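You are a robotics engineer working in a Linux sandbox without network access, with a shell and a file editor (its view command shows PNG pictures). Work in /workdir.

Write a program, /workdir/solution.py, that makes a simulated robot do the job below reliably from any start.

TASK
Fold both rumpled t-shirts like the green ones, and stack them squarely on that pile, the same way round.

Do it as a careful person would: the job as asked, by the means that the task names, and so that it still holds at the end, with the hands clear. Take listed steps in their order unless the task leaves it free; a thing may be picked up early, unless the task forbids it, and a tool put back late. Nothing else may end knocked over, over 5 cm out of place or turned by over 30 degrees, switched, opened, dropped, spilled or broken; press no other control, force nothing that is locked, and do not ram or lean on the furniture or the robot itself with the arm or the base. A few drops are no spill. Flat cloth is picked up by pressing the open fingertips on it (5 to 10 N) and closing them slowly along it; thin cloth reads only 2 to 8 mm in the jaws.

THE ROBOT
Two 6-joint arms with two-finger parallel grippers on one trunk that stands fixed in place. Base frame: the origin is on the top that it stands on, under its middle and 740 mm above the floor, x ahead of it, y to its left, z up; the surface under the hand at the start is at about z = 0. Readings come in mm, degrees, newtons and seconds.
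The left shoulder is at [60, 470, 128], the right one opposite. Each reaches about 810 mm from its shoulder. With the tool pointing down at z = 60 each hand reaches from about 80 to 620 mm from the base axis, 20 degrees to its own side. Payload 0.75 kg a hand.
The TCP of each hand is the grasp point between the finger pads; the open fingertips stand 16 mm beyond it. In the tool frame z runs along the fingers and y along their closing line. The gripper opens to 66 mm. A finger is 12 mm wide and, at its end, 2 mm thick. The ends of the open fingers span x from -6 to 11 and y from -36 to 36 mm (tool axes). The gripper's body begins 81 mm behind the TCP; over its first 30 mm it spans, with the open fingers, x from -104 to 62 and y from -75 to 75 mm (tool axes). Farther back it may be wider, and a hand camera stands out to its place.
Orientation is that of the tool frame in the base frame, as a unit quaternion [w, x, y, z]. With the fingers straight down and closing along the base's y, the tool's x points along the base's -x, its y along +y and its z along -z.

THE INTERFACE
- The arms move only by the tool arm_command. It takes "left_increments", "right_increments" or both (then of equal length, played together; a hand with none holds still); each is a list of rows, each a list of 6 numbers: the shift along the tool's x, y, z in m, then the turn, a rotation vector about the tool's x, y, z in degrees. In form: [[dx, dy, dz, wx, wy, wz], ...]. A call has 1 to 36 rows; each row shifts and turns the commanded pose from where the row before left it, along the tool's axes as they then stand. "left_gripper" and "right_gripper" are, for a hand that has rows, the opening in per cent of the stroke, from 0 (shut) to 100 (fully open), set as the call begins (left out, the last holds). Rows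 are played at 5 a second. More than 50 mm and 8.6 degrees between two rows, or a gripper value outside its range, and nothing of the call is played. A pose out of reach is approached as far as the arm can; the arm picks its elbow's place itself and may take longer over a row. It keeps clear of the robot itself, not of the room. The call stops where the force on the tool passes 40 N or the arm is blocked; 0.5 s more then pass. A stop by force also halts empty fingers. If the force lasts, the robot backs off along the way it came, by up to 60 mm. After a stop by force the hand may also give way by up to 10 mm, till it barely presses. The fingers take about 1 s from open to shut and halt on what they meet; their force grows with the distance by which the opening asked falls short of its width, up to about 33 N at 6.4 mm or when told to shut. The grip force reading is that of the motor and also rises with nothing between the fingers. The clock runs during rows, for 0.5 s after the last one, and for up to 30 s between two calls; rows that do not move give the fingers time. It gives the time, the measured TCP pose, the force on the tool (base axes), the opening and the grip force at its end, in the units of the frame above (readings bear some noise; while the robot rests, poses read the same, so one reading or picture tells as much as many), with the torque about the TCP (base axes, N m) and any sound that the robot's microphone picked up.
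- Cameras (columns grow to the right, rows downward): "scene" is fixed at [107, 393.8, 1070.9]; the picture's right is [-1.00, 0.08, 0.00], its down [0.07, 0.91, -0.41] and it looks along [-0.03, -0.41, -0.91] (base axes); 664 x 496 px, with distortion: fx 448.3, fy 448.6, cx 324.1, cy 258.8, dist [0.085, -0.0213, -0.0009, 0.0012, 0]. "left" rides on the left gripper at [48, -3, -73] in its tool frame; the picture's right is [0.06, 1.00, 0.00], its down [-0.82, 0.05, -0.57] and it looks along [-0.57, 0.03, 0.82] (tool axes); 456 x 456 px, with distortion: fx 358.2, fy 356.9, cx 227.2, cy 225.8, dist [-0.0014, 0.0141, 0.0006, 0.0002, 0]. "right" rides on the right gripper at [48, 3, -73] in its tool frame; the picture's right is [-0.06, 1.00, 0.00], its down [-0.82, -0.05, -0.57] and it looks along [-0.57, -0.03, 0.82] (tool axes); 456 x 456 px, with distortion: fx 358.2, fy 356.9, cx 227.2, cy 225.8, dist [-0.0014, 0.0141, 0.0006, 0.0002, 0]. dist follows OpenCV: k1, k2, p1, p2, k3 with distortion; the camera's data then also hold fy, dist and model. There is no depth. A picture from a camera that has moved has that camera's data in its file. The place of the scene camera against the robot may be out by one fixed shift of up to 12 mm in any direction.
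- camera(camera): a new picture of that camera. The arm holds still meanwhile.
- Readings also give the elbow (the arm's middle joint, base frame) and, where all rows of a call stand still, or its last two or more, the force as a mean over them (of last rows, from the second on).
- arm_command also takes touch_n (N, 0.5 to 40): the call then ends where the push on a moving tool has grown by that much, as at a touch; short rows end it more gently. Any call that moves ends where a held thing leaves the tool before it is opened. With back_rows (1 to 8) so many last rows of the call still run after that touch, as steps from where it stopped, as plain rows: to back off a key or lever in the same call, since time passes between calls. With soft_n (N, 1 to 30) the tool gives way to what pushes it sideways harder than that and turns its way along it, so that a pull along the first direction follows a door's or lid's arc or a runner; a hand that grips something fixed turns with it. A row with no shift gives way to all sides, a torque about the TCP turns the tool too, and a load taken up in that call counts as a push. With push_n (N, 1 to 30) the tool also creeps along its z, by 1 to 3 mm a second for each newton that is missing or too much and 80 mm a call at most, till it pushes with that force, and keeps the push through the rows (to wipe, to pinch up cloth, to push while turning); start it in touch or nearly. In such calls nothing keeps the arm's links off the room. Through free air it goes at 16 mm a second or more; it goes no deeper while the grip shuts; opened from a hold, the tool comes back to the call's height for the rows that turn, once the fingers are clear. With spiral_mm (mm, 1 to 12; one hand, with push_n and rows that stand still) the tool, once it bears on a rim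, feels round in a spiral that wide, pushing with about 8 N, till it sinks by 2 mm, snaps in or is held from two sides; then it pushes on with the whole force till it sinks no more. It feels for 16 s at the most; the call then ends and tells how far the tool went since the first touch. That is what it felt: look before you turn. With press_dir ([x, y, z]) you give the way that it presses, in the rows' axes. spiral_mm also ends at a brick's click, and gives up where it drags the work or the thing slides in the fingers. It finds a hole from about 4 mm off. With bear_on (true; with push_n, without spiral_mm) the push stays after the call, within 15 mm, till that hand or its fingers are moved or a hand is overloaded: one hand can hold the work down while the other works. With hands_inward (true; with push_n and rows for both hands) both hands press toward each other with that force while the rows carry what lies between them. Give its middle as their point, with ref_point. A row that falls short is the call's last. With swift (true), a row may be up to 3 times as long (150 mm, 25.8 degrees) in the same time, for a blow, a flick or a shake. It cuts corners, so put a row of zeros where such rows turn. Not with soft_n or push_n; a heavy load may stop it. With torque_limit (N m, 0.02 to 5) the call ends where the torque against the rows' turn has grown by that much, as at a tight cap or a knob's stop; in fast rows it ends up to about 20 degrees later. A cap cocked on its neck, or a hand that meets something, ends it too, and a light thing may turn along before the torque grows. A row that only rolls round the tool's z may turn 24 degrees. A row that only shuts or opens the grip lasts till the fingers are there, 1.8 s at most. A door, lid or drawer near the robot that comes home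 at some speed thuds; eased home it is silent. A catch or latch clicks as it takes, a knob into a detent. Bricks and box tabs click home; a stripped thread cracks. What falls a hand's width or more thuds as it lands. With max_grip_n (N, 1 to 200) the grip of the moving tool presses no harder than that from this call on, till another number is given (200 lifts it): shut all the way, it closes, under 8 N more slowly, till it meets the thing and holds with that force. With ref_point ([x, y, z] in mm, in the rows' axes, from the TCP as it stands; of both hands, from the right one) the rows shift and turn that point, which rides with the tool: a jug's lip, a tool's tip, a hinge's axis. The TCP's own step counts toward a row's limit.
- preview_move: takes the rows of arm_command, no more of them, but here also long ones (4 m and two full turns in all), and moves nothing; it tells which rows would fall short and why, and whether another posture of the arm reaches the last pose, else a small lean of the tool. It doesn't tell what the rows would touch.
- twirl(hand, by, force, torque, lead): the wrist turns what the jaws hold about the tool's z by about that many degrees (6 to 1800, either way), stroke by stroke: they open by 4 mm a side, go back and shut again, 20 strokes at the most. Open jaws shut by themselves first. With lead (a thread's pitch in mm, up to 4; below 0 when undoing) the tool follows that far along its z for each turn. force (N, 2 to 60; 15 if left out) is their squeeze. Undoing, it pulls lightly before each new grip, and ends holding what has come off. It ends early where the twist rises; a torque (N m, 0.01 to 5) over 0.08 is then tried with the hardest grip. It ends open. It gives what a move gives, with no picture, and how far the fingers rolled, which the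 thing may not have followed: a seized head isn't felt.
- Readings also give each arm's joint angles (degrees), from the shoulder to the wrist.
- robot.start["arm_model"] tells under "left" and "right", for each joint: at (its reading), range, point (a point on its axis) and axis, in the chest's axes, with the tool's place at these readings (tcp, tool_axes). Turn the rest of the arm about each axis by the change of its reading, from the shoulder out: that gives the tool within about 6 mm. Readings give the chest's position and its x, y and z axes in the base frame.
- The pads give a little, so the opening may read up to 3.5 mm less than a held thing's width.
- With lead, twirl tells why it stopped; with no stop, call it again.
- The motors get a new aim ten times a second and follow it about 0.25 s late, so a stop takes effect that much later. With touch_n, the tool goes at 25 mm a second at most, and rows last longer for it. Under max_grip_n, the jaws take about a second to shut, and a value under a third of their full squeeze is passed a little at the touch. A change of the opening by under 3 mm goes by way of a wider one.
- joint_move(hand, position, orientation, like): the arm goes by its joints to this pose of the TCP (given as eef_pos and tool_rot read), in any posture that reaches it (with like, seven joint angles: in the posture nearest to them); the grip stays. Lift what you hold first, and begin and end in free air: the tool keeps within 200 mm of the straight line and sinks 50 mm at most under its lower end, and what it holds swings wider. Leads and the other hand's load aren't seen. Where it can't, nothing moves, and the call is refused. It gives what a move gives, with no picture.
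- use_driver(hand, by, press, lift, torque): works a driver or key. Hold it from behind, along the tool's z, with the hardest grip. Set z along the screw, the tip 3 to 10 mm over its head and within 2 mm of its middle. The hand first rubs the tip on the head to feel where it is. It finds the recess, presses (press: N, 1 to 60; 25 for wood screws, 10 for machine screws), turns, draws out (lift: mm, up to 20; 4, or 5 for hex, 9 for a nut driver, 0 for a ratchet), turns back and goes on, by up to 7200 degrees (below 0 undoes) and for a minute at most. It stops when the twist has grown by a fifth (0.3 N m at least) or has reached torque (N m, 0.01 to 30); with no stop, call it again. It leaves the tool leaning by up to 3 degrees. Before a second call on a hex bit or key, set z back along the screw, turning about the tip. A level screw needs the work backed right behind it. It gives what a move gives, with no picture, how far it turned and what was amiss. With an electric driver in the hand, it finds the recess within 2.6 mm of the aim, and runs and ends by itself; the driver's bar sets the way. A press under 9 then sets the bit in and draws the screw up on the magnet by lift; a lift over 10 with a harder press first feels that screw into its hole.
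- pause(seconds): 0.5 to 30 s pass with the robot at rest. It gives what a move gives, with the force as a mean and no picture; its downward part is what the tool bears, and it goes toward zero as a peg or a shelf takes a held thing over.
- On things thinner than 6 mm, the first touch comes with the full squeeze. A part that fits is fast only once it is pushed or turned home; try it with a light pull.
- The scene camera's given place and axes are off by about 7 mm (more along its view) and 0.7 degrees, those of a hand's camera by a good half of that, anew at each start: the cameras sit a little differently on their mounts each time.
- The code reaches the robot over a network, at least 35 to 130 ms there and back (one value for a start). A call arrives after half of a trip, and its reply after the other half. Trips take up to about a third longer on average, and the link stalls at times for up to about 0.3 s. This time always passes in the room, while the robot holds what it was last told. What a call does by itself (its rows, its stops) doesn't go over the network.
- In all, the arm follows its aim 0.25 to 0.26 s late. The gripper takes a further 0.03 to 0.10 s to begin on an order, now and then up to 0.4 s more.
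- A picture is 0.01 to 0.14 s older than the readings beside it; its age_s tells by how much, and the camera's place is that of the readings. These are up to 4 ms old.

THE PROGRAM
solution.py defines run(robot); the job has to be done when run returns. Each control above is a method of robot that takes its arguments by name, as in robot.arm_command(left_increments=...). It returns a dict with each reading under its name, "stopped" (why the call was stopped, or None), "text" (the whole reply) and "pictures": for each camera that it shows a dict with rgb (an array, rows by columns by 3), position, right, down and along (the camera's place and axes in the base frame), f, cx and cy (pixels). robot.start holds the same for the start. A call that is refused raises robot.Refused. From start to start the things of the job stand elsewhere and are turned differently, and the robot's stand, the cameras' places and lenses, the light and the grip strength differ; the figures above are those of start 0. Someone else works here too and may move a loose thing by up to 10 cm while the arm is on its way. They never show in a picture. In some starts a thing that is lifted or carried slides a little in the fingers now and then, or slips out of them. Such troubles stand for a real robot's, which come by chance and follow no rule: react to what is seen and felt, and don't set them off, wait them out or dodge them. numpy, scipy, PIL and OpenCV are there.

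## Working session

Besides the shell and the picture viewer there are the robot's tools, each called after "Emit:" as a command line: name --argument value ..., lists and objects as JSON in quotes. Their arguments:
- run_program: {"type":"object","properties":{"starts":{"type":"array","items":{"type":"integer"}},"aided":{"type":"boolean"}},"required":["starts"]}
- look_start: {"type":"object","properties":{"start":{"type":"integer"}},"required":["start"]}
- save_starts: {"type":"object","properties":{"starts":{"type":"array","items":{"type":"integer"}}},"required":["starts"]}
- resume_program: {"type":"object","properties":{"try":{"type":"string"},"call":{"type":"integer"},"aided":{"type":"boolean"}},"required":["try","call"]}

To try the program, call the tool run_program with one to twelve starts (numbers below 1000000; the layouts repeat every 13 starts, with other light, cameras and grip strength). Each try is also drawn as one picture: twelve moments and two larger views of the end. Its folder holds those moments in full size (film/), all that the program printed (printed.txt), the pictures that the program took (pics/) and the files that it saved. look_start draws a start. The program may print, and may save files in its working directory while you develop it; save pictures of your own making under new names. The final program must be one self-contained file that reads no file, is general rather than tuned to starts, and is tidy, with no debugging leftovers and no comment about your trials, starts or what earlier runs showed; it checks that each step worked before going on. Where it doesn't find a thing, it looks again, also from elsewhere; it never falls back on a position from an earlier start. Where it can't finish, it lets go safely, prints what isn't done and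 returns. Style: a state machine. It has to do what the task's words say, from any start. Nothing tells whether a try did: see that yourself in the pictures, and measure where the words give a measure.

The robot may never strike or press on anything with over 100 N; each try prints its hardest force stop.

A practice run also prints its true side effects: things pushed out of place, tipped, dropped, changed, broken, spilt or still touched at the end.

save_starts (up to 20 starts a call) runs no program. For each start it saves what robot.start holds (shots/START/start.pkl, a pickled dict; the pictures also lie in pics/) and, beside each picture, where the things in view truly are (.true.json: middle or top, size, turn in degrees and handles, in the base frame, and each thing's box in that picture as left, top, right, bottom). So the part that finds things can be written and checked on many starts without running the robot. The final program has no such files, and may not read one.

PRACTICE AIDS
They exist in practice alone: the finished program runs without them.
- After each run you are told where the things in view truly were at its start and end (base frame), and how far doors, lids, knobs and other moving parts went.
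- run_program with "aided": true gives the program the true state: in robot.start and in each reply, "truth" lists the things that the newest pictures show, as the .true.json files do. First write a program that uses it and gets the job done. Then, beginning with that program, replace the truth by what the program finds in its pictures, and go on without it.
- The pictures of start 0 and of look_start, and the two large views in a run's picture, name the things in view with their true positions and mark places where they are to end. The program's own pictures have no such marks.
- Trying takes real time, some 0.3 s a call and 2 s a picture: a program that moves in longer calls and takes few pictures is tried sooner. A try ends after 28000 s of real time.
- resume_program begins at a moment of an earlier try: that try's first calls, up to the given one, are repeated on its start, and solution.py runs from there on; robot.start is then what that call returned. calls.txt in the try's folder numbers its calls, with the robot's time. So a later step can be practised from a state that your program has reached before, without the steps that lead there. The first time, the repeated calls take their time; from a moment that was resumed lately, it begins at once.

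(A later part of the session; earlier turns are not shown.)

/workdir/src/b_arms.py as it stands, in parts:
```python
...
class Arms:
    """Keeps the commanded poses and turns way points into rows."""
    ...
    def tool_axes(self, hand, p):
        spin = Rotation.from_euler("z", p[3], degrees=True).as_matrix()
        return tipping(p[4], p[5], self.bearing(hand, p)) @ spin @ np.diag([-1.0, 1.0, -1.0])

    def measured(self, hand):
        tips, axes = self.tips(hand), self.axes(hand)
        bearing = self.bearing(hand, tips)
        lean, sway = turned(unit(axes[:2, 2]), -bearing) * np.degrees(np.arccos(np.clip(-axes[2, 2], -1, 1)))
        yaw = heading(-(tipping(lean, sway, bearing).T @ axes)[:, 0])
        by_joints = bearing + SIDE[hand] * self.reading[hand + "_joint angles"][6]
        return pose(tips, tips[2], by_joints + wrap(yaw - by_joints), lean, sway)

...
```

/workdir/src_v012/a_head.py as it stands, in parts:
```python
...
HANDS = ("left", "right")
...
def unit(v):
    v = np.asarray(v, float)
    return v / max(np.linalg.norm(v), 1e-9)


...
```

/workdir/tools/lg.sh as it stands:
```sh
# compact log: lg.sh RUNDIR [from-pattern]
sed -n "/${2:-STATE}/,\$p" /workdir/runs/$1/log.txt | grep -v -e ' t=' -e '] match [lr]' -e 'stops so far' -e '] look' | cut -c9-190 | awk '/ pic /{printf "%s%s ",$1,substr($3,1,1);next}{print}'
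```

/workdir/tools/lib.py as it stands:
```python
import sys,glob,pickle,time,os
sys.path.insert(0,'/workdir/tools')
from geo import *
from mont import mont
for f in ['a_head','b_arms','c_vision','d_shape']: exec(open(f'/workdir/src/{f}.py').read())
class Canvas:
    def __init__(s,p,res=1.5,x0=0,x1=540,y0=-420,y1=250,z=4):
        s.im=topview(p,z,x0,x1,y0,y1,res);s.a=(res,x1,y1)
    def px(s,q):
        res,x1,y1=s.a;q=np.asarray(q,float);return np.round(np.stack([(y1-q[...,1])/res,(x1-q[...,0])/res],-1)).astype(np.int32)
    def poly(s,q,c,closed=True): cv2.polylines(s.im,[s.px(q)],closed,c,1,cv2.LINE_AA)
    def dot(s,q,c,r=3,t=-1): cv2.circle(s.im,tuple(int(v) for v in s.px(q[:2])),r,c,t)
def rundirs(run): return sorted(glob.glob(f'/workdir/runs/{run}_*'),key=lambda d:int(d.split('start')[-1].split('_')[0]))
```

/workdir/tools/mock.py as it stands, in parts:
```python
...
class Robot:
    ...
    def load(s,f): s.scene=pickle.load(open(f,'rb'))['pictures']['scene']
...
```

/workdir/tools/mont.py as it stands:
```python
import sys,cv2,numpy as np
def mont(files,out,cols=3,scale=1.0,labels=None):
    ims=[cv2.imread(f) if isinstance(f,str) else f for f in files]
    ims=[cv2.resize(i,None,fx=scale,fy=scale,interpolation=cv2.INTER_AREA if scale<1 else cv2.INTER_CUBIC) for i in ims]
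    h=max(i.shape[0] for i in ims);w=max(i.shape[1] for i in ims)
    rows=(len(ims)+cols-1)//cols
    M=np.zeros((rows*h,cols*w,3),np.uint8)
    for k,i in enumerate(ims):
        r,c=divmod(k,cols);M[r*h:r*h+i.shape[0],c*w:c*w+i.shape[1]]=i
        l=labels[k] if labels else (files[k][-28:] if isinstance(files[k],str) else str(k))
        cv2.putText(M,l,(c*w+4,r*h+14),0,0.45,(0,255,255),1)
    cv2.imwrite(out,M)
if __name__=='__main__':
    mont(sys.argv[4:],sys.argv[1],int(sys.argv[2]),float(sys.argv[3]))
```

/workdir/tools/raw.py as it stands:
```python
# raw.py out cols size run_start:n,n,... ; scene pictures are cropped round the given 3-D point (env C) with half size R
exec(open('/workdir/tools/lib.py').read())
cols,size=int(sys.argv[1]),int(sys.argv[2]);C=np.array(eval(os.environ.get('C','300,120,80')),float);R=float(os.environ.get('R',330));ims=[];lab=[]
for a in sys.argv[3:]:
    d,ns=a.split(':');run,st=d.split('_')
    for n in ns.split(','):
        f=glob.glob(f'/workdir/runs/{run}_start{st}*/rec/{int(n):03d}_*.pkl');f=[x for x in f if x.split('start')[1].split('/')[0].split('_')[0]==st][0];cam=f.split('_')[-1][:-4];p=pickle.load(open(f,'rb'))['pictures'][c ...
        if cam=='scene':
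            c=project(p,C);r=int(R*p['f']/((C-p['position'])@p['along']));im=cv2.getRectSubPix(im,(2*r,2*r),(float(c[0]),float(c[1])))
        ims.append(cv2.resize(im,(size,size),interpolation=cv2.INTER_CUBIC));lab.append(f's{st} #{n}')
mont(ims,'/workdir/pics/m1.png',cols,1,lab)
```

```bash
cd /workdir; sh tools/lg.sh 013_start13
```

```text
STATE spread
pinch {'left': [82.0, 50.0, 22.0, -88.0, 10.0, 3.0], 'right': [92.0, -164.0, 22.0, 92.0, 10.0, -2.0]} 22.3
#93s #94l #95r contact left miss [0.3, -1.8] z 7.93 slant 3.13
contact right miss [0.5, -1.2] z 0.73 slant 3.05
#98l #99r pinched left miss [-2.1, -2.0] 8.22 2.2
pinched right miss [0.7, -1.4] 0.62 2.4
#101l #102r #104s    traced {'left': [1, 2, 13, 1, -71, 0], 'right': [-1, -2, -1, 0, 24, 0]}
#106s #107l #108r    traced {'left': [2, -3, 21, 0, -21, 0], 'right': [0, 5, 1, 0, 14, 0]}
#110s #111l #112r    traced {'left': [5, -11, -4, 0, 0, 0], 'right': [3, 9, 4, 0, 0, 0]}
#114s #115l #116r    traced {'left': [1, -7, -9, 0, 0, 0], 'right': [0, 0, 4, 0, 0, 0]}
#118s #119l #120r    traced {'left': [-1, -2, -12, 0, -1, 0], 'right': [1, 0, 2, 0, 0, 0]}
#122s #123l #124r    traced {'left': [2, 0, 6, 0, 1, 0], 'right': [0, 1, -1, 0, 0, 0]}
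#127s #128l #129r    traced {'left': [-1, 1, -1, 0, 0, 0], 'right': [-1, 0, -1, 0, -2, 0]}
#131s #132l #133r STATE assess
#136s open? 0.87 [222.8, -169.0] 81.6 print 0.0 widths [285.5, 290.2, 295.9] extent [-1.7, -161.8] [383.6, 156.2]
rises [40.8, 37.6]
STATE fold_side
frame [219.9, -165.1] 80.22
other side [135.7, 143.3, 148.5, 148.4]
pinch {'left': [389.0, 77.0, 22.0, -100.0, -2.0, -2.0], 'right': [345.0, -184.0, 22.0, 80.0, -2.0, 2.0]} 32.91
#138s #139l #140r contact left miss [0.8, -0.4] z 4.89 slant 3.18
contact right miss [0.1, 0.2] z -0.93 slant 3.11
#143l #144r pinched left miss [-3.0, 0.6] 6.6 4.8
pinched right miss [-5.3, -0.9] -0.03 2.8
#146l #147r #148s    traced {'left': [10, -1, 14, 0, 2, 1], 'right': [12, 0, 14, -1, 2, 0]}
#150s #151l #152r    traced {'left': [-3, 2, -1, 1, 0, 0], 'right': [-1, 0, -1, 0, 0, 0]}
#154s #155l #156r    traced {'left': [-1, -1, -2, 0, 0, 0], 'right': [-1, 1, -3, 0, 0, 0]}
#158s #159l #160r    traced {'left': [0, -2, -1, 0, 0, 0], 'right': [-1, -2, -8, 0, -1, 0]}
#162s #163l #164r    traced {'left': [0, -1, -6, 0, 0, 0], 'right': [0, 1, 1, 0, 0, 0]}
#166s #167l #168r    traced {'left': [0, 0, 5, 0, 0, 0], 'right': [-1, 0, 4, 0, 1, 0]}
#171s #172l #173r    traced {'left': [-1, -1, -1, 0, 0, 0], 'right': [1, 1, 2, 0, 1, 0]}
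#175s #176l #177r STATE fold_side
#180s frame [239.5, -170.5] 84.9
other side [-78.7, -84.2, -83.3, -78.4]
pinch {'left': [116.0, 109.0, 22.0, -95.0, 1.0, 3.0], 'right': [98.0, -157.0, 22.0, 85.0, 0.0, -3.0]} 34.44
#182s #183l #184r contact left miss [0.5, -2.5] z 5.39 slant 3.24
contact right miss [0.3, -1.1] z -2.11 slant 2.93
#187l #188r pinched left miss [2.9, 1.4] 7.32 3.8
pinched right miss [-0.1, -1.6] -1.39 2.9
#190l #191r #192s    traced {'left': [-4, -5, 11, 0, 2, -1], 'right': [-3, 7, 8, 0, 2, 1]}
#194s #195l #196r    traced {'left': [-1, -2, 1, -1, 0, 0], 'right': [0, -1, 1, 0, 0, 0]}
#198s #199l #200r    traced {'left': [-1, 0, -8, 0, -1, 0], 'right': [1, -3, -7, 0, -1, 0]}
#202s #203l #204r    traced {'left': [1, -2, 1, 0, 0, 0], 'right': [1, 2, 0, 0, 0, 0]}
#206s #207l #208r    traced {'left': [1, -1, -1, 0, 0, 0], 'right': [0, 0, 0, 0, 0, 0]}
#210s #211l #212r    traced {'left': [0, -1, 1, 0, 0, 0], 'right': [0, 0, 0, 0, 0, 0]}
#215s #216l #217r    traced {'left': [2, -2, 2, 0, 0, 0], 'right': [0, -1, -1, 0, 0, 0]}
#219s #220l #221r STATE swing_strip
#224s strip [242.5, 14.8] 86.6 [376.7, 178.5] 12.5 0.98 [[87.3, 88.2, 90.9, 89.7, 87.1], [-83.2, -90.6, -91.8, -89.1, -87.5]]
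pinch {'left': [231.0, 130.0, 22.0, -93.0, 0.0, 0.0], 'right': [221.0, -138.0, 22.0, 87.0, 0.0, 0.0]} 36.47
#226s #227l #228r contact left miss [-0.5, -0.6] z 8.8 slant 0.24
contact right miss [0.0, -0.4] z 9.9 slant -0.25
#231l #232r #234s #235l #236r STATE stack
#239s strip [253.0, -104.0] 41.82 [378.4, 178.8] 12.07 0.98 [[85.4, 88.3, 91.5, 90.1, 87.9], [-86.0, -90.2, -91.2, -88.4, -86.5]]
pinch {'left': [315.0, 42.0, 22.0, -48.0, 21.0, -3.0], 'right': [423.0, -51.0, 22.0, 117.0, 5.0, 30.0]} 28.95
#241s #242l #243r contact left miss [0.1, -1.1] z 6.53 slant 6.55
contact right miss [0.4, -3.5] z 0.05 slant -1.1
#246l #247r pinched left miss [-2.2, -0.5] 9.92 3.6
pinched right miss [3.3, -8.7] 2.38 1.7
#249l #250r drape {'left': array([149.64843232,  70.0707287 ]), 'right': array([162.82179678, -68.15883579])} 344.46 -79.0 101.96 -61.54
#252s #253l #254r    traced {'left': [-3, 0, -39, -1, -10, -2], 'right': [3, 2, 2, -1, -60, 0]}
#256s #257l #258r    traced {'left': [7, -7, -16, 1, -1, 0], 'right': [1, 0, 2, 0, -53, 0]}
#260s #261l #262r    traced {'left': [2, -4, -14, -1, 0, 0], 'right': [0, 1, -1, 1, -52, 0]}
#264s #265l #266r    traced {'left': [1, -3, -11, 1, 0, 0], 'right': [1, 0, 1, 0, -54, 0]}
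#268s #269l #270r    traced {'left': [-1, -5, -7, 0, 2, 0], 'right': [-1, 3, 19, 0, -30, 0]}
#272s #273l #274r    traced {'left': [2, -3, -12, 1, 0, 1], 'right': [-1, 2, 0, 0, -13, 0]}
#276s #277l #278r    traced {'left': [1, -2, -14, 0, 0, 0], 'right': [-1, 1, -10, 0, -12, 0]}
#280s #281l #282r    traced {'left': [2, 1, -10, 0, 2, 0], 'right': [1, 0, 20, 0, 2, 0]}
#285s #286l #287r    traced {'left': [0, 0, -9, 0, 6, 0], 'right': [-3, 0, 8, 0, 0, 0]}
#289s #290l #291r STATE check_stack
#295l stacked [26.2, 11.8] 8.37 [140.7, 201.2] 10.7 0.94
STATE next_shirt
STATE finish
#297s 
```

```bash
cd /workdir; C=250,0,60 R=330 python3 tools/raw.py 5 380 013_13:104,106,110,114,118,122,131,136,148,154,166,180,210,224,239
```

```text
(no output)
```

View /workdir/pics/m1.png

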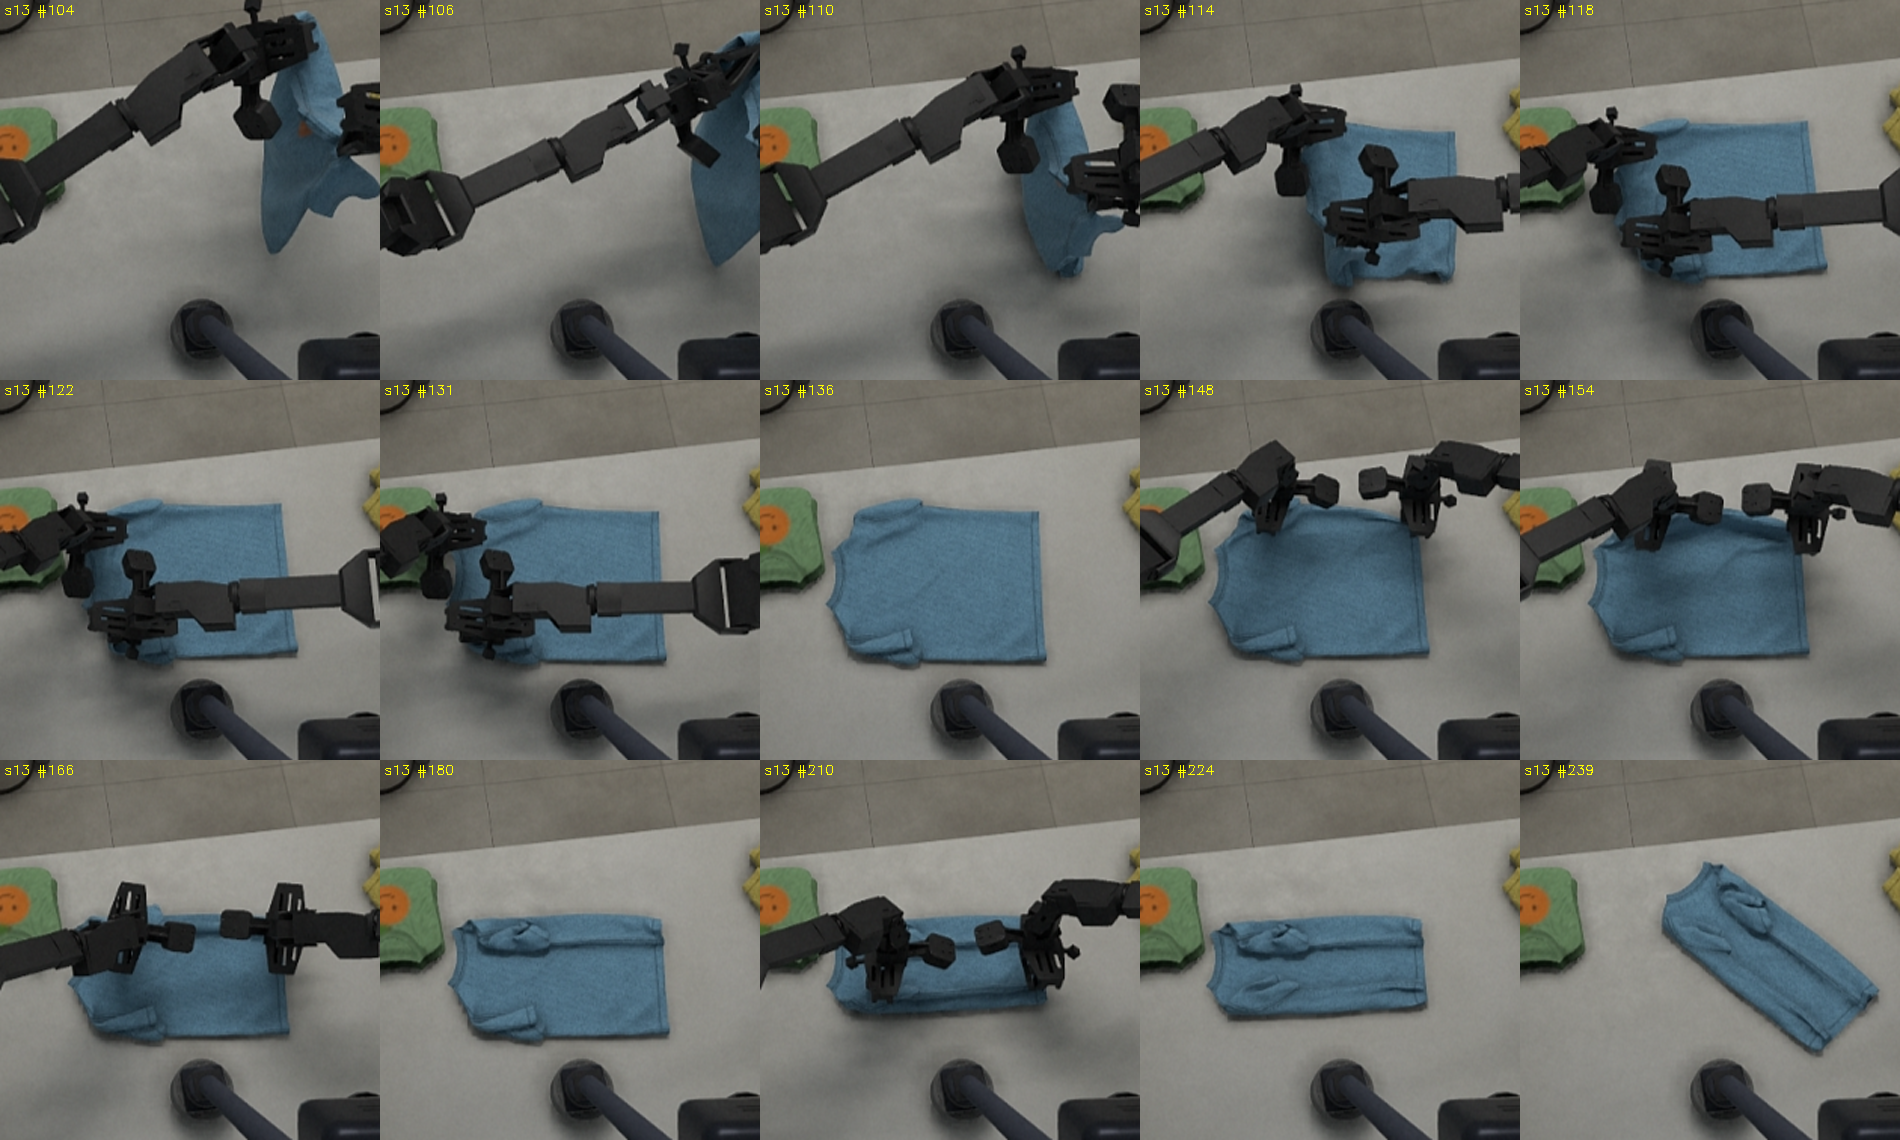

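```bash
cd /workdir; C=320,220,120 R=260 python3 tools/raw.py 6 320 013_13:246,247,249,250,252,253,254,256,257,258,260,262,264,266,268,270,272,274,276,280,281,282,289,295
```

```text
(no output)
```

View /workdir/pics/m1.png

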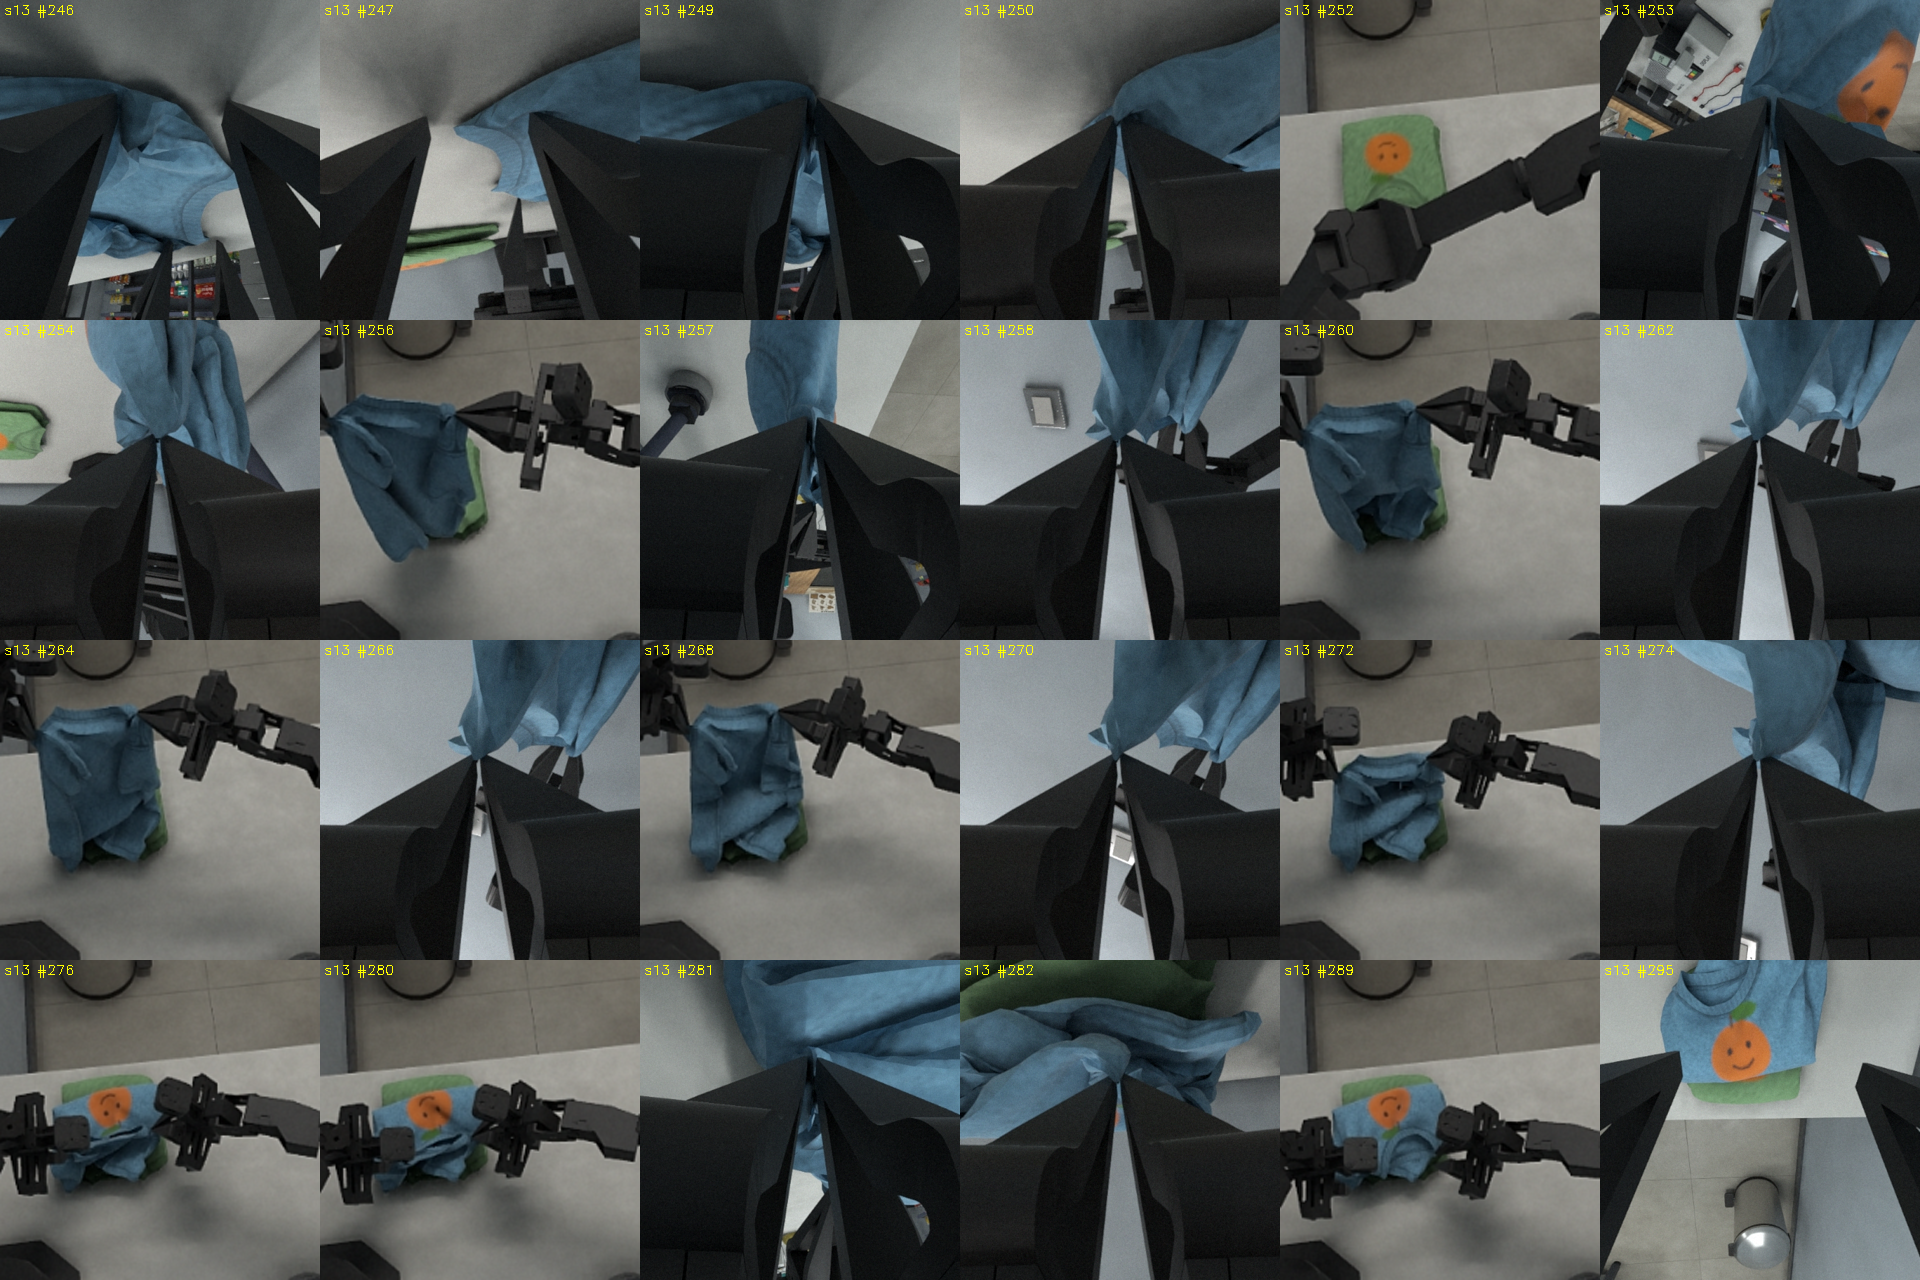

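View /workdir/runs/013_start13/film.png

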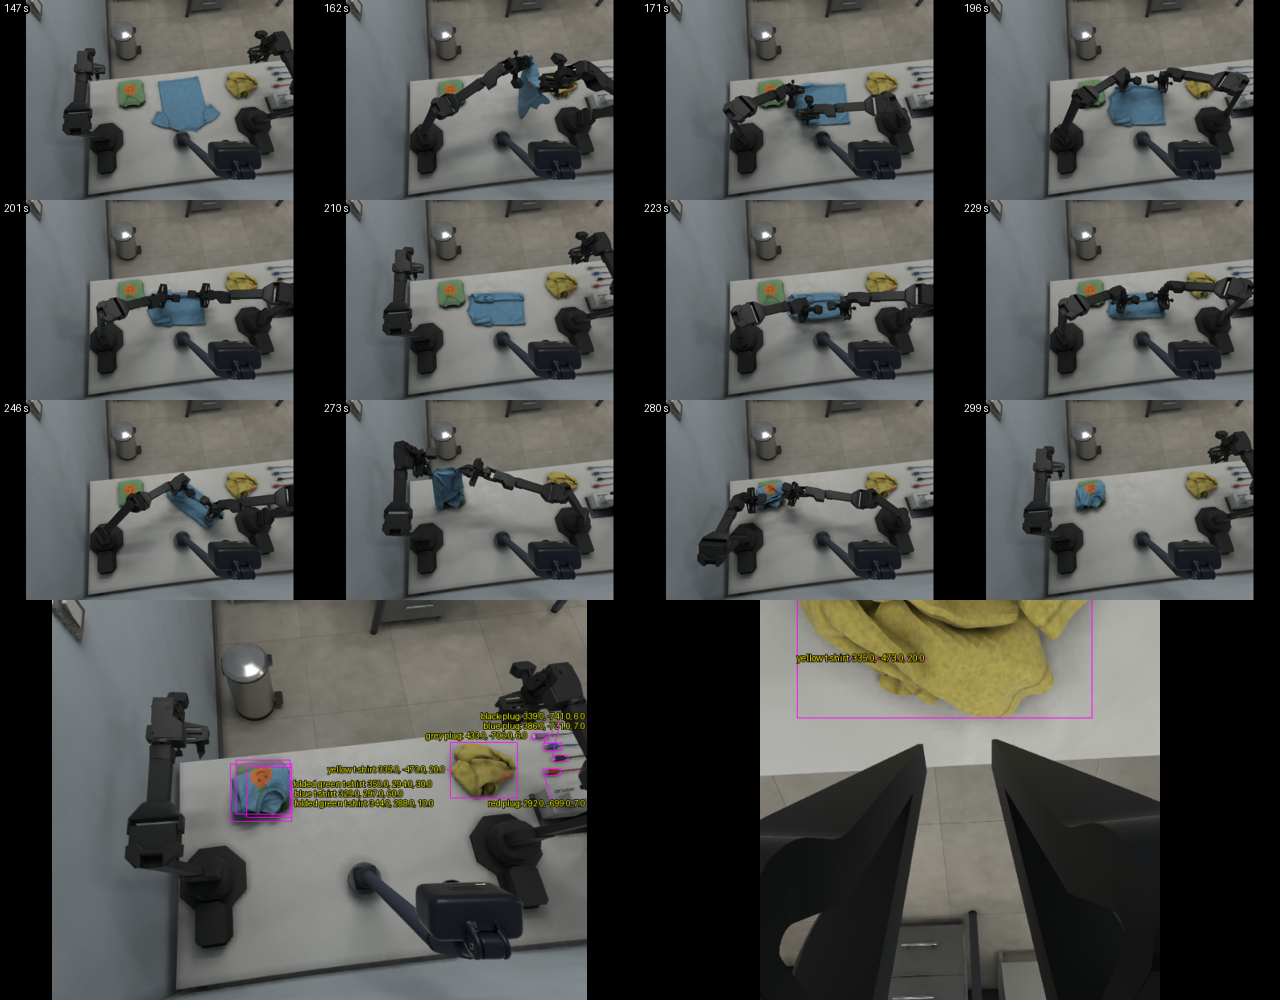

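```bash
cd /workdir; cat > /tmp/lagfit.py <<'E'
exec(open('/workdir/tools/lib.py').read())
import json
np.set_printoptions(precision=1,suppress=True,linewidth=200)
st=pickle.load(open('/workdir/runs/008_start13/rec/000_start.pkl','rb'))
class R: start=st
A=Arms(R)
def fk(h,q):
    m=st['arm_model'][h];Rm=np.eye(3);t=np.zeros(3);ax=[];pt=[]
    for a,p,q0,qq in zip(m['axis'],m['point'],m['at'],q):
        a=np.array(a,float);p=np.array(p,float)
        ax.append(Rm@a);pt.append(Rm@p+t)
        r=Rotation.from_rotvec(unit(a)*(qq-q0),degrees=True).as_matrix()
        t=t+Rm@(p-r@p);Rm=Rm@r
    return np.array(ax),np.array(pt)+st['chest position']
for H in HANDS:
  last=None
  for l in open('/workdir/runs/013_start13/lags.txt'):
    n,h,s,m,q,push=json.loads(l)
    if h!=H: continue
    s,m,q=map(np.array,(s,m,q));ax,pt=fk(h,q);k=[0,1,3,4,5,6]
    J=np.vstack([np.radians(np.cross(ax,m[:3]-pt)).T,ax.T])[:,k]
    e=np.r_[s[:3]-m[:3],Rotation.from_matrix(A.tool_axes(h,s)@A.tool_axes(h,m).T).as_rotvec(degrees=True)]
    d=np.linalg.solve(J,e)
    if last is not None and (135<n<182 or n>250): print(n,h[0],'P' if push else ' ',e[:3],'dq',d,'moved',(q-last)[k])
    last=q
E
python3 /tmp/lagfit.py
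```

```text
137 l   [  8.7 -21.6   6.3] dq [ 0.4  1.3 -3.9  1.2 -0.9  0.1] moved [ 48.9  43.9 -27.7   3.8 -12.3 -50.4]
141 l   [  9.8 -23.3   8. ] dq [ 0.3  1.3 -4.2  1.4 -1.1  0. ] moved [ 0.9  2.6 -1.4  1.2 -4.3  0.4]
142 l P [ 10.6 -23.7  11.6] dq [ 0.3  1.4 -5.1  1.3 -0.1  0.3] moved [ 0.   0.4  0.   0.1 -0.5 -0.3]
145 l   [  2.6 -22.   -4.6] dq [ 0.8  1.9 -2.6  1.3 -2.2  0.3] moved [ 1.  -2.9  5.   0.1 -3.1  1.5]
149 l   [ 12.8 -23.1  14.2] dq [ 0.1  0.3 -3.6  0.7 -1.7  0.2] moved [ 1.9 -3.   3.2 -1.4 -0.1  1.8]
153 l   [ 10.2 -19.9  13.2] dq [ 0.2 -0.2 -1.9 -0.  -2.9  1.2] moved [ 3.7 -9.4  9.8 -7.4 -9.1  6.8]
157 l   [  9.6 -20.6  11. ] dq [ 0.2  0.1 -1.7 -1.1 -3.3  1.9] moved [  5.3  -6.3  12.9 -10.7 -11.7  13. ]
161 l   [  9.8 -22.6  10.1] dq [ 0.1  0.5 -1.9 -1.8 -3.3  2.3] moved [  3.4  -1.1   7.5 -10.   -7.7  11.7]
165 l   [  9.8 -22.7   4. ] dq [ 0.   1.4 -2.1 -1.9 -3.6  3. ] moved [ 0.   0.   0.2 -0.1 -0.7 -0.2]
169 l   [  8.8 -23.1   3.8] dq [ 0.   1.4 -2.2 -1.4 -3.5  2.4] moved [ 0.   0.   0.1 -0.4 -0.1  0.4]
170 l   [  8.3 -22.5   8.4] dq [ 0.   0.6 -1.8 -1.6 -3.4  2.9] moved [ 1.4 -0.8  2.1  0.2 -0.5  1.1]
174 l   [  7.3 -22.9   6.9] dq [ 0.3  0.9 -1.9 -2.2 -3.2  3.3] moved [ 1.6 -2.6  2.7 -0.3 -0.9  2.6]
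178 l   [  6.1 -20.9  12.4] dq [ 0.4  0.1 -1.6 -1.5 -3.2  2.9] moved [ 0.9 -6.6 -4.9  5.4 10.8 -6.7]
179 l   [  4.1 -11.2 -13.4] dq [-0.2 -1.2  3.6  3.3 -5.3  0.4] moved [-69.  -13.2 -11.2  19.3  41.7  18.6]
181 l   [  6.9 -19.5 -11. ] dq [-0.2  2.1 -0.7 -1.2 -5.   1. ] moved [ 83.   14.3  16.6   1.  -30.7 -11. ]
251 l   [-5.5  6.7 34.6] dq [ 0.6 -6.3  7.  -0.6 -7.4  0.2] moved [ 18.3   1.1 -60.3  -0.8  34.3  22.7]
255 l   [ -8.3   6.6 -11.2] dq [-4.8 -6.   9.7  2.1 -4.7 -6.2] moved [-71.2 -41.6  22.7  27.2  55.8 -90.4]
259 l   [ -1.   -0.1 -16.4] dq [-2.3 -3.1  7.1  1.8 -4.8 -3.7] moved [ -0.7   1.   18.   -5.3  -7.1 -11.1]
263 l   [  0.5  -4.4 -14. ] dq [-1.1 -1.8  5.4  2.4 -4.8 -3.2] moved [ -0.6   8.7   4.9  -2.5 -10.9  -5.7]
267 l   [  1.3  -7.1 -11.2] dq [-0.4 -0.7  3.6  2.6 -4.1 -2.3] moved [ -0.7   9.4   5.1  -1.  -13.1  -7.7]
271 l   [  0.2 -11.7  -7.3] dq [ 0.1 -1.1  3.5  3.8 -4.7 -3.2] moved [  1.  -12.3  25.3  -0.1 -20.5  -5.1]
275 l   [  2.2 -14.8 -12.1] dq [ 1.4  0.8  3.4  5.7 -6.2 -3.9] moved [  2.6 -18.1  28.4   4.2 -20.9  -6.8]
279 l   [  2.9 -16.4 -13.9] dq [ 2.1  2.   3.1  6.2 -6.8 -4.1] moved [ 1.7 -0.2  4.1  0.4 -4.8  0.2]
283 l   [  3.8 -16.4 -12.3] dq [ 2.   2.1  2.6  6.1 -6.4 -3.8] moved [ 0.3 -0.1  0.4  0.1 -0.6  0. ]
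284 l   [  5.8 -15.4  -9.6] dq [ 1.7  1.8  2.1  5.  -5.9 -3.2] moved [ 1.3 -4.4  0.  -2.5  5.8  5.3]
288 l   [  5.7 -15.1  -9.4] dq [ 1.5  1.4  2.1  4.3 -5.9 -2.6] moved [ 2.2 -0.2 -0.9 -3.3  5.1  4.8]
292 l   [  4.5 -11.7 -11.5] dq [ 0.2  0.2  2.1  2.3 -4.9 -1.2] moved [  9.1   9.1 -22.  -10.1  29.5  18.3]
294 l   [-1.9 -1.6 -5. ] dq [-0.8 -3.   4.6  1.8 -4.7 -0.3] moved [  6.1  29.9 -60.7  -6.3  33.9  99.5]
296 l   [ -1.3  -6.2 -14.1] dq [-0.8 -2.2  4.9  2.9 -5.6 -0.8] moved [-27.8 -11.6  31.5  -9.1 -30.  -30.3]
137 r   [-1.1  3.2 -0.7] dq [ 0.  -0.3  0.5  0.9 -1.1  0.1] moved [ 43.6  23.8   0.9   2.4 -23.2 -37.9]
141 r   [ 0.1  4.1 -0.3] dq [ 0.1 -0.   0.1  0.7 -0.9  0.1] moved [ 0.   1.4  3.1  1.2 -5.1 -0.2]
142 r P [ 0.2  4.3 10.3] dq [ 0.1 -1.1 -0.6  0.6  1.  -0.2] moved [-0.1  1.2  0.4  0.1 -1.8  0.3]
145 r   [-9.4  4.  -2.9] dq [1.1 0.1 0.5 0.6 0.  0.3] moved [ 1.7 -1.7  2.7  0.1 -2.4  1.8]
149 r   [ 2.9  4.3 13.6] dq [ 0.  -1.8 -0.4  0.1  0.3  0.5] moved [ 2.9 -2.2  1.1 -2.1  2.4  3.1]
153 r   [ 2.   4.3 12.5] dq [ 0.1 -1.7 -0.3 -0.  -0.   0.6] moved [  5.9  -6.9   3.6 -10.4  -2.   12.5]
157 r   [ 1.   5.1 10. ] dq [ 0.3 -1.4 -0.2 -0.2 -0.3  0.6] moved [  7.6  -2.4   5.9 -11.5  -3.9  15.2]
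161 r   [0.4 3.2 1.7] dq [ 0.1 -0.1 -0.3 -0.1 -0.3  0.8] moved [ 4.9  0.1  3.9 -8.6 -3.7 11.4]
165 r   [0.3 4.4 2.5] dq [ 0.  -0.1 -0.6  0.6 -0.  -0.3] moved [ 0.   2.   0.6 -0.9 -1.2  1.8]
169 r   [0.6 4.7 3.3] dq [ 0.  -0.1 -0.7  0.5  0.1 -0.1] moved [ 0.   0.1  0.1  0.   0.  -0.2]
170 r   [-0.2  4.8  7.7] dq [ 0.2 -1.2 -0.2  0.3 -0.1  0.6] moved [2.2 0.1 0.8 0.1 0.  2.2]
174 r   [1.1 6.2 9.7] dq [-0.  -1.4 -0.3  0.2 -0.3  0.2] moved [ 2.8 -1.7  1.8 -0.3 -0.2  3.5]
178 r   [ 2.   7.8 13.1] dq [-0.2 -1.2 -1.4  0.5  0.2 -0.1] moved [ 1.7 -8.5 -4.3  4.7 11.6 -6.2]
179 r   [1.2 2.4 9.5] dq [-0.  -1.  -0.8  0.7  0.3  0.6] moved [-73.5  -5.8 -19.1  25.   29.   -8.2]
181 r   [-1.   4.4  2.4] dq [ 0.1 -0.  -0.5  0.2 -0.2  0.3] moved [ 85.1   8.9  22.5  -3.2 -32.1   2.8]
251 r   [ 0.5 -4.7 14.3] dq [-1.  -0.5 -2.2  1.1  1.   0.4] moved [ -0.9 -39.1  -8.1   1.   44.7  26.6]
255 r   [ 3.7 -3.1 16.1] dq [-0.3  0.  -1.9 -0.4  0.1  1. ] moved [  36.5   27.   -12.9  -33.  -106.3   60.3]
259 r   [ 4.8 -3.1 18.2] dq [-0.5 -0.2 -1.9  0.9  0.3 -0.1] moved [-3.   3.6 -0.3 -2.6  4.5 -0.1]
263 r   [ 5.3 -1.7 16.7] dq [-0.6 -0.  -2.   3.2  0.4 -3. ] moved [-4.4  5.7  0.3 -0.7 -3.9 -2.8]
267 r   [ 6.3 -1.9 18. ] dq [ -0.6  -0.4  -1.4 -60.9  -0.1  61. ] moved [ -3.7   9.4  -0.3   3.9 -10.8  -8.1]
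271 r   [ 4.9  0.7 37.1] dq [-0.4 -1.9 -1.6  1.4  0.8 -0.9] moved [ 2.9  0.2  0.3 -2.4 19.2  5.2]
275 r   [ 4.4  2.9 27.8] dq [-0.4 -1.2 -1.9  1.2  1.2 -0.5] moved [ 5.2  0.   0.4 -0.4 12.5  5.5]
279 r   [ 3.1  4.1 17.5] dq [-0.2 -0.3 -2.   0.4  0.8  0.3] moved [ 0.6  0.9 -0.5  0.9  1.1  0.1]
283 r   [ 4.3  3.4 18.1] dq [-0.3 -0.4 -1.9  0.1  0.8  0.2] moved [ 0.   0.1 -0.1  0.4  0.   0. ]
284 r   [ 5.1  3.8 37.8] dq [-0.5 -2.8 -0.2  1.1 -0.3 -0.7] moved [ 1.6  0.   2.6 -1.3 -0.9  2.2]
288 r   [ 2.4  3.6 36.3] dq [-0.2 -2.6 -0.4  0.8  0.1 -0. ] moved [ 1.1 -3.   4.8  1.6 -3.8 -0.3]
292 r   [ 1.3  1.6 40. ] dq [-0.2 -2.6 -0.9  0.9  0.1 -0.5] moved [ 0.9 -2.8 -7.6 -0.5 10.7  1.9]
293 r   [-4.  -2.8  5.2] dq [-0.7 -1.2  0.4  0.3  0.3 -0.4] moved [-74.2 -52.5  54.   -1.1  48.    0.3]
296 r   [-1.7 -2.8  5.4] dq [-0.7 -1.1  0.1  0.3  0.  -0.3] moved [-0.1 -0.1  0.2  0.   0.3 -0.2]
```

```bash
cd /workdir; grep -h -o "STOP.*" runs/008_*/log.txt | sed 's/row [0-9]*/row N/' | sort | uniq -c; grep -h "commanded" runs/0*/log.txt runs/0*/printed.txt | cut -c1-420 | sed 's/^.\{8\}//; s/row [0-9]*/row N/' | sort | uniq -c | sort -rn | head -12; grep -h "text:" runs/008_start13/log.txt | cut -c9-260| sed 's/[0-9.]\+/N/g' | sort | uniq -c | sort -rn | head; head -5 runs/013_start13/calls.txt; python3 - <<'E'
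exec(open('/workdir/tools/lib.py').read())
np.set_printoptions(precision=1,suppress=True,linewidth=200)
for s in (13,22):
  st=pickle.load(open(f'/workdir/runs/008_start{s}/rec/000_start.pkl','rb'))
  class R: start=st
  A=Arms(R)
  for f in sorted(glob.glob(f'/workdir/runs/008_start{s}/rec/*scene.pkl')):
    A.reading=pickle.load(open(f,'rb'))
    l,r=A.measured('left'),A.measured('right')
    if abs(l[2]-200)<30 and abs(l[3])<10: print(f[-13:],l,r)
E
```

```text
     42 STOP stopped in row N (left hand): the force on the tool changed by as much as was asked; the commanded pose now li
     22 STOP stopped in row N (right hand): the force on the tool changed by as much as was asked; the commanded pose now l
      1 STOP stopped in row N (right hand): the force on the tool passed its limit at 40 N (the readings are from after the
      1 STOP stopped in row N (right hand): the held thing left the tool; the commanded pose is now the measured one
      2 h>.Blocked: stopped in row N (right hand): the arm was blocked; the commanded pose is now the measured one
      1 th>.Blocked: stopped in row N (left hand): the force on the tool passed its limit at 47 N (the readings are from after the stop) (hand on the other arm); the commanded pose is now the measured one
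      1 in row N (right hand): the force on the tool changed by as much as was asked; the commanded pose now lies on the row's line, as far along as the tool got
      1 h>.Blocked: stopped in row N (left hand): the force on the tool passed its limit at 47 N (the readings are from after the stop) (hand on the other arm); the commanded pose is now the measured one
      1 SETBACK Blocked('stopped in row N (right hand): the held thing left the tool; the commanded pose is now the measured one')
      1 SETBACK Blocked('stopped in row N (right hand): the force on the tool passed its limit at 40 N (the readings are from after the stop); the commanded pose is now the measured one')
      1 SETBACK Blocked('stopped in row N (right hand): the force on the tool passed its limit at 40 N (the readings are from after the stop) (hand on the other arm); the commanded pose is now the measured one')
      1 8.6 real=7 right p=[ 282.5 -101.1   18.1] err=[ 2.5 -1.1 18.1] rerr=[-0.2 -0.5 -0. ] F=[0.3, 1.3, 2.1] open=65.9 ff=0.2 stop=stopped in row N (right hand): the force on the tool changed by as much as was asked; the commanded pose now lies on the row's line, as far along as the tool got
      1 20.0 real=39 right p=[ 344.7 -459.2   25.2] err=[ 4.7 -0.2 25.2] rerr=[ 0.  -0.9  0.2] F=[0.2, 0.1, 3.3] open=65.9 ff=0.0 stop=stopped in row N (right hand): the force on the tool changed by as much as was asked; the commanded pose now lies on the row's line, as far along as the tool got
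      1    #92 t=145.2 r n=7 p=[425.7, -217.1, 411.3] F=[0.0, 0.0, 0.6] o=3.1 ff=3.3 touch_n=7 STOP stopped in row N (left hand): the force on the tool changed by as much as was asked; the commanded pose now li
      1    #92 t=145.2 l n=7 p=[420.2, 65.1, 406.8] F=[0.4, -0.8, 1.2] o=3.1 ff=7.6 touch_n=7 STOP stopped in row N (left hand): the force on the tool changed by as much as was asked; the commanded pose now li
      1    #91 t=164.2 r n=7 p=[402.9, -213.7, 396.7] F=[-2.3, 0.1, -3.5] o=3.9 ff=7.7 touch_n=7 STOP stopped in row N (left hand): the force on the tool changed by as much as was asked; the commanded pose now li
      1       text: right hand out of reach, approached as far as the arm can: row N (row N: joint N at its end (N is at the shoulder); short by N mm and N degrees)
1 1.1 s arm_command
2 1.2 s camera
3 3.5 s arm_command
4 3.6 s camera
5 4.8 s arm_command
002_scene.pkl [382.1 470.7 197.2   0.1  -0.8   0.1] [ 383.3 -471.1  199.    -0.1   -0.8   -0. ]
012_scene.pkl [376.8 471.6 188.8   0.2  -0.8   0.2] [ 382.  -471.3  197.6   -0.1   -0.5   -0. ]
014_scene.pkl [377.2 471.4 190.1   0.1  -0.7   0.1] [ 282.8 -349.7   84.8   28.4    0.7   -0.2]
023_scene.pkl [377.6 471.1 193.2   0.1  -0.2   0. ] [ 377.7 -469.1  195.9    0.2    0.1    0.2]
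024_scene.pkl [377.6 471.1 193.2   0.1  -0.2   0. ] [ 377.7 -469.1  195.9    0.2    0.1    0.2]
045_scene.pkl [376.1 470.1 202.   -0.2   0.2   0.1] [ 337.1 -280.4  120.8  -39.6    0.9   -0.2]
059_scene.pkl [376.7 472.  192.2  -0.   -0.7   0.1] [ 376.3 -469.1  196.6   -0.3    0.5    0.2]
075_scene.pkl [378.4 478.5 191.4  -0.6  -1.9   1.8] [ 376.9 -472.5  191.8    0.3   -0.3   -0.1]
091_scene.pkl [375.  480.7 205.   -0.1  -2.8   3.1] [ 384.4 -469.2  196.8    0.2   -0.7   -0.5]
107_scene.pkl [376.6 477.  209.1   0.   -2.    3.1] [ 145.3 -255.1   22.9    2.2    3.2   -0.3]
110_scene.pkl [376.8 476.8 209.1   0.   -1.9   3. ] [ 377.6 -472.3  195.8    0.    -0.8    0.3]
126_scene.pkl [380.4 474.1 220.2  -0.2  -2.8   3. ] [ 378.6 -471.5  194.4   -0.1   -0.8    0.5]
140_scene.pkl [384.8 472.  201.2  -0.5   0.2  -2. ] [ 377.8 -467.8  206.    -0.3    0.8    1.5]
142_scene.pkl [384.3 472.  200.8  -0.3   0.2  -1.9] [ 359.6 -130.6   66.7  -21.     1.4    0.1]
150_scene.pkl [383.3 472.  200.6  -0.3   0.3  -2. ] [ 336.7 -282.6  118.5  -34.2    1.9    0.8]
175_scene.pkl [381.5 465.4 177.8  -0.6  -0.2  -1.8] [ 378.4 -469.1  188.8    0.     0.2    1.4]
196_scene.pkl [383.3 466.9 189.9  -0.3   0.7  -1.8] [ 337.1 -283.9  118.8  -39.5    1.9    0.7]
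210_scene.pkl [382.3 465.3 182.   -0.6   0.5  -1.7] [ 376.6 -469.5  188.3   -0.5    0.4    1.4]
002_scene.pkl [381.9 470.7 199.6   0.1  -0.5  -0.1] [ 379.3 -467.7  205.3    0.     0.2    0.1]
012_scene.pkl [378.4 468.2 191.9   0.5  -0.8   0.2] [ 379.5 -468.   202.     0.1    0.     0.1]
013_scene.pkl [378.4 468.2 191.9   0.5  -0.8   0.2] [ 379.5 -468.   202.     0.1    0.     0.1]
034_scene.pkl [378.6 468.9 201.3  -0.1   0.1   0.1] [ 337.5 -283.5  120.    71.     0.9   -0.3]
048_scene.pkl [374.2 469.7 199.3   0.1   0.    0. ] [ 378.9 -470.2  195.6   -0.    -0.2    0.1]
064_scene.pkl [376.  467.7 192.4  -0.2  -1.    0.5] [ 377.1 -470.2  188.7    0.6   -0.6   -0.5]
080_scene.pkl [373.9 470.6 194.5   0.3  -1.1   0.7] [ 378.4 -469.3  197.6    0.5   -0.5   -0.5]
096_scene.pkl [374.4 478.1 200.8   0.5  -1.2   2.1] [ 380.  -474.8  194.2    0.5   -1.1   -1.1]
113_scene.pkl [375.9 475.  209.1   0.6  -1.5   2.2] [164.1 -20.4   9.8   3.1  13.3   0. ]
116_scene.pkl [375.4 475.  209.    0.6  -1.5   2.2] [ 385.  -473.1  196.7    0.3   -1.2   -1.2]
133_scene.pkl [374.  474.  210.9   0.1  -1.3   2.2] [ 408.5 -135.1   11.9    3.     4.8    6.2]
136_scene.pkl [373.5 474.1 210.7   0.1  -1.3   2.2] [ 384.1 -471.5  203.8    0.6   -1.1   -0.9]
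151_scene.pkl [371.5 471.4 205.4   0.2  -1.8   2. ] [ 379.5 -472.5  201.4    0.6   -1.    -1.3]
171_scene.pkl [371.2 472.7 218.9   0.8  -1.7   2.1] [ 381.2 -473.   203.1    0.6   -1.1   -1.4]
```

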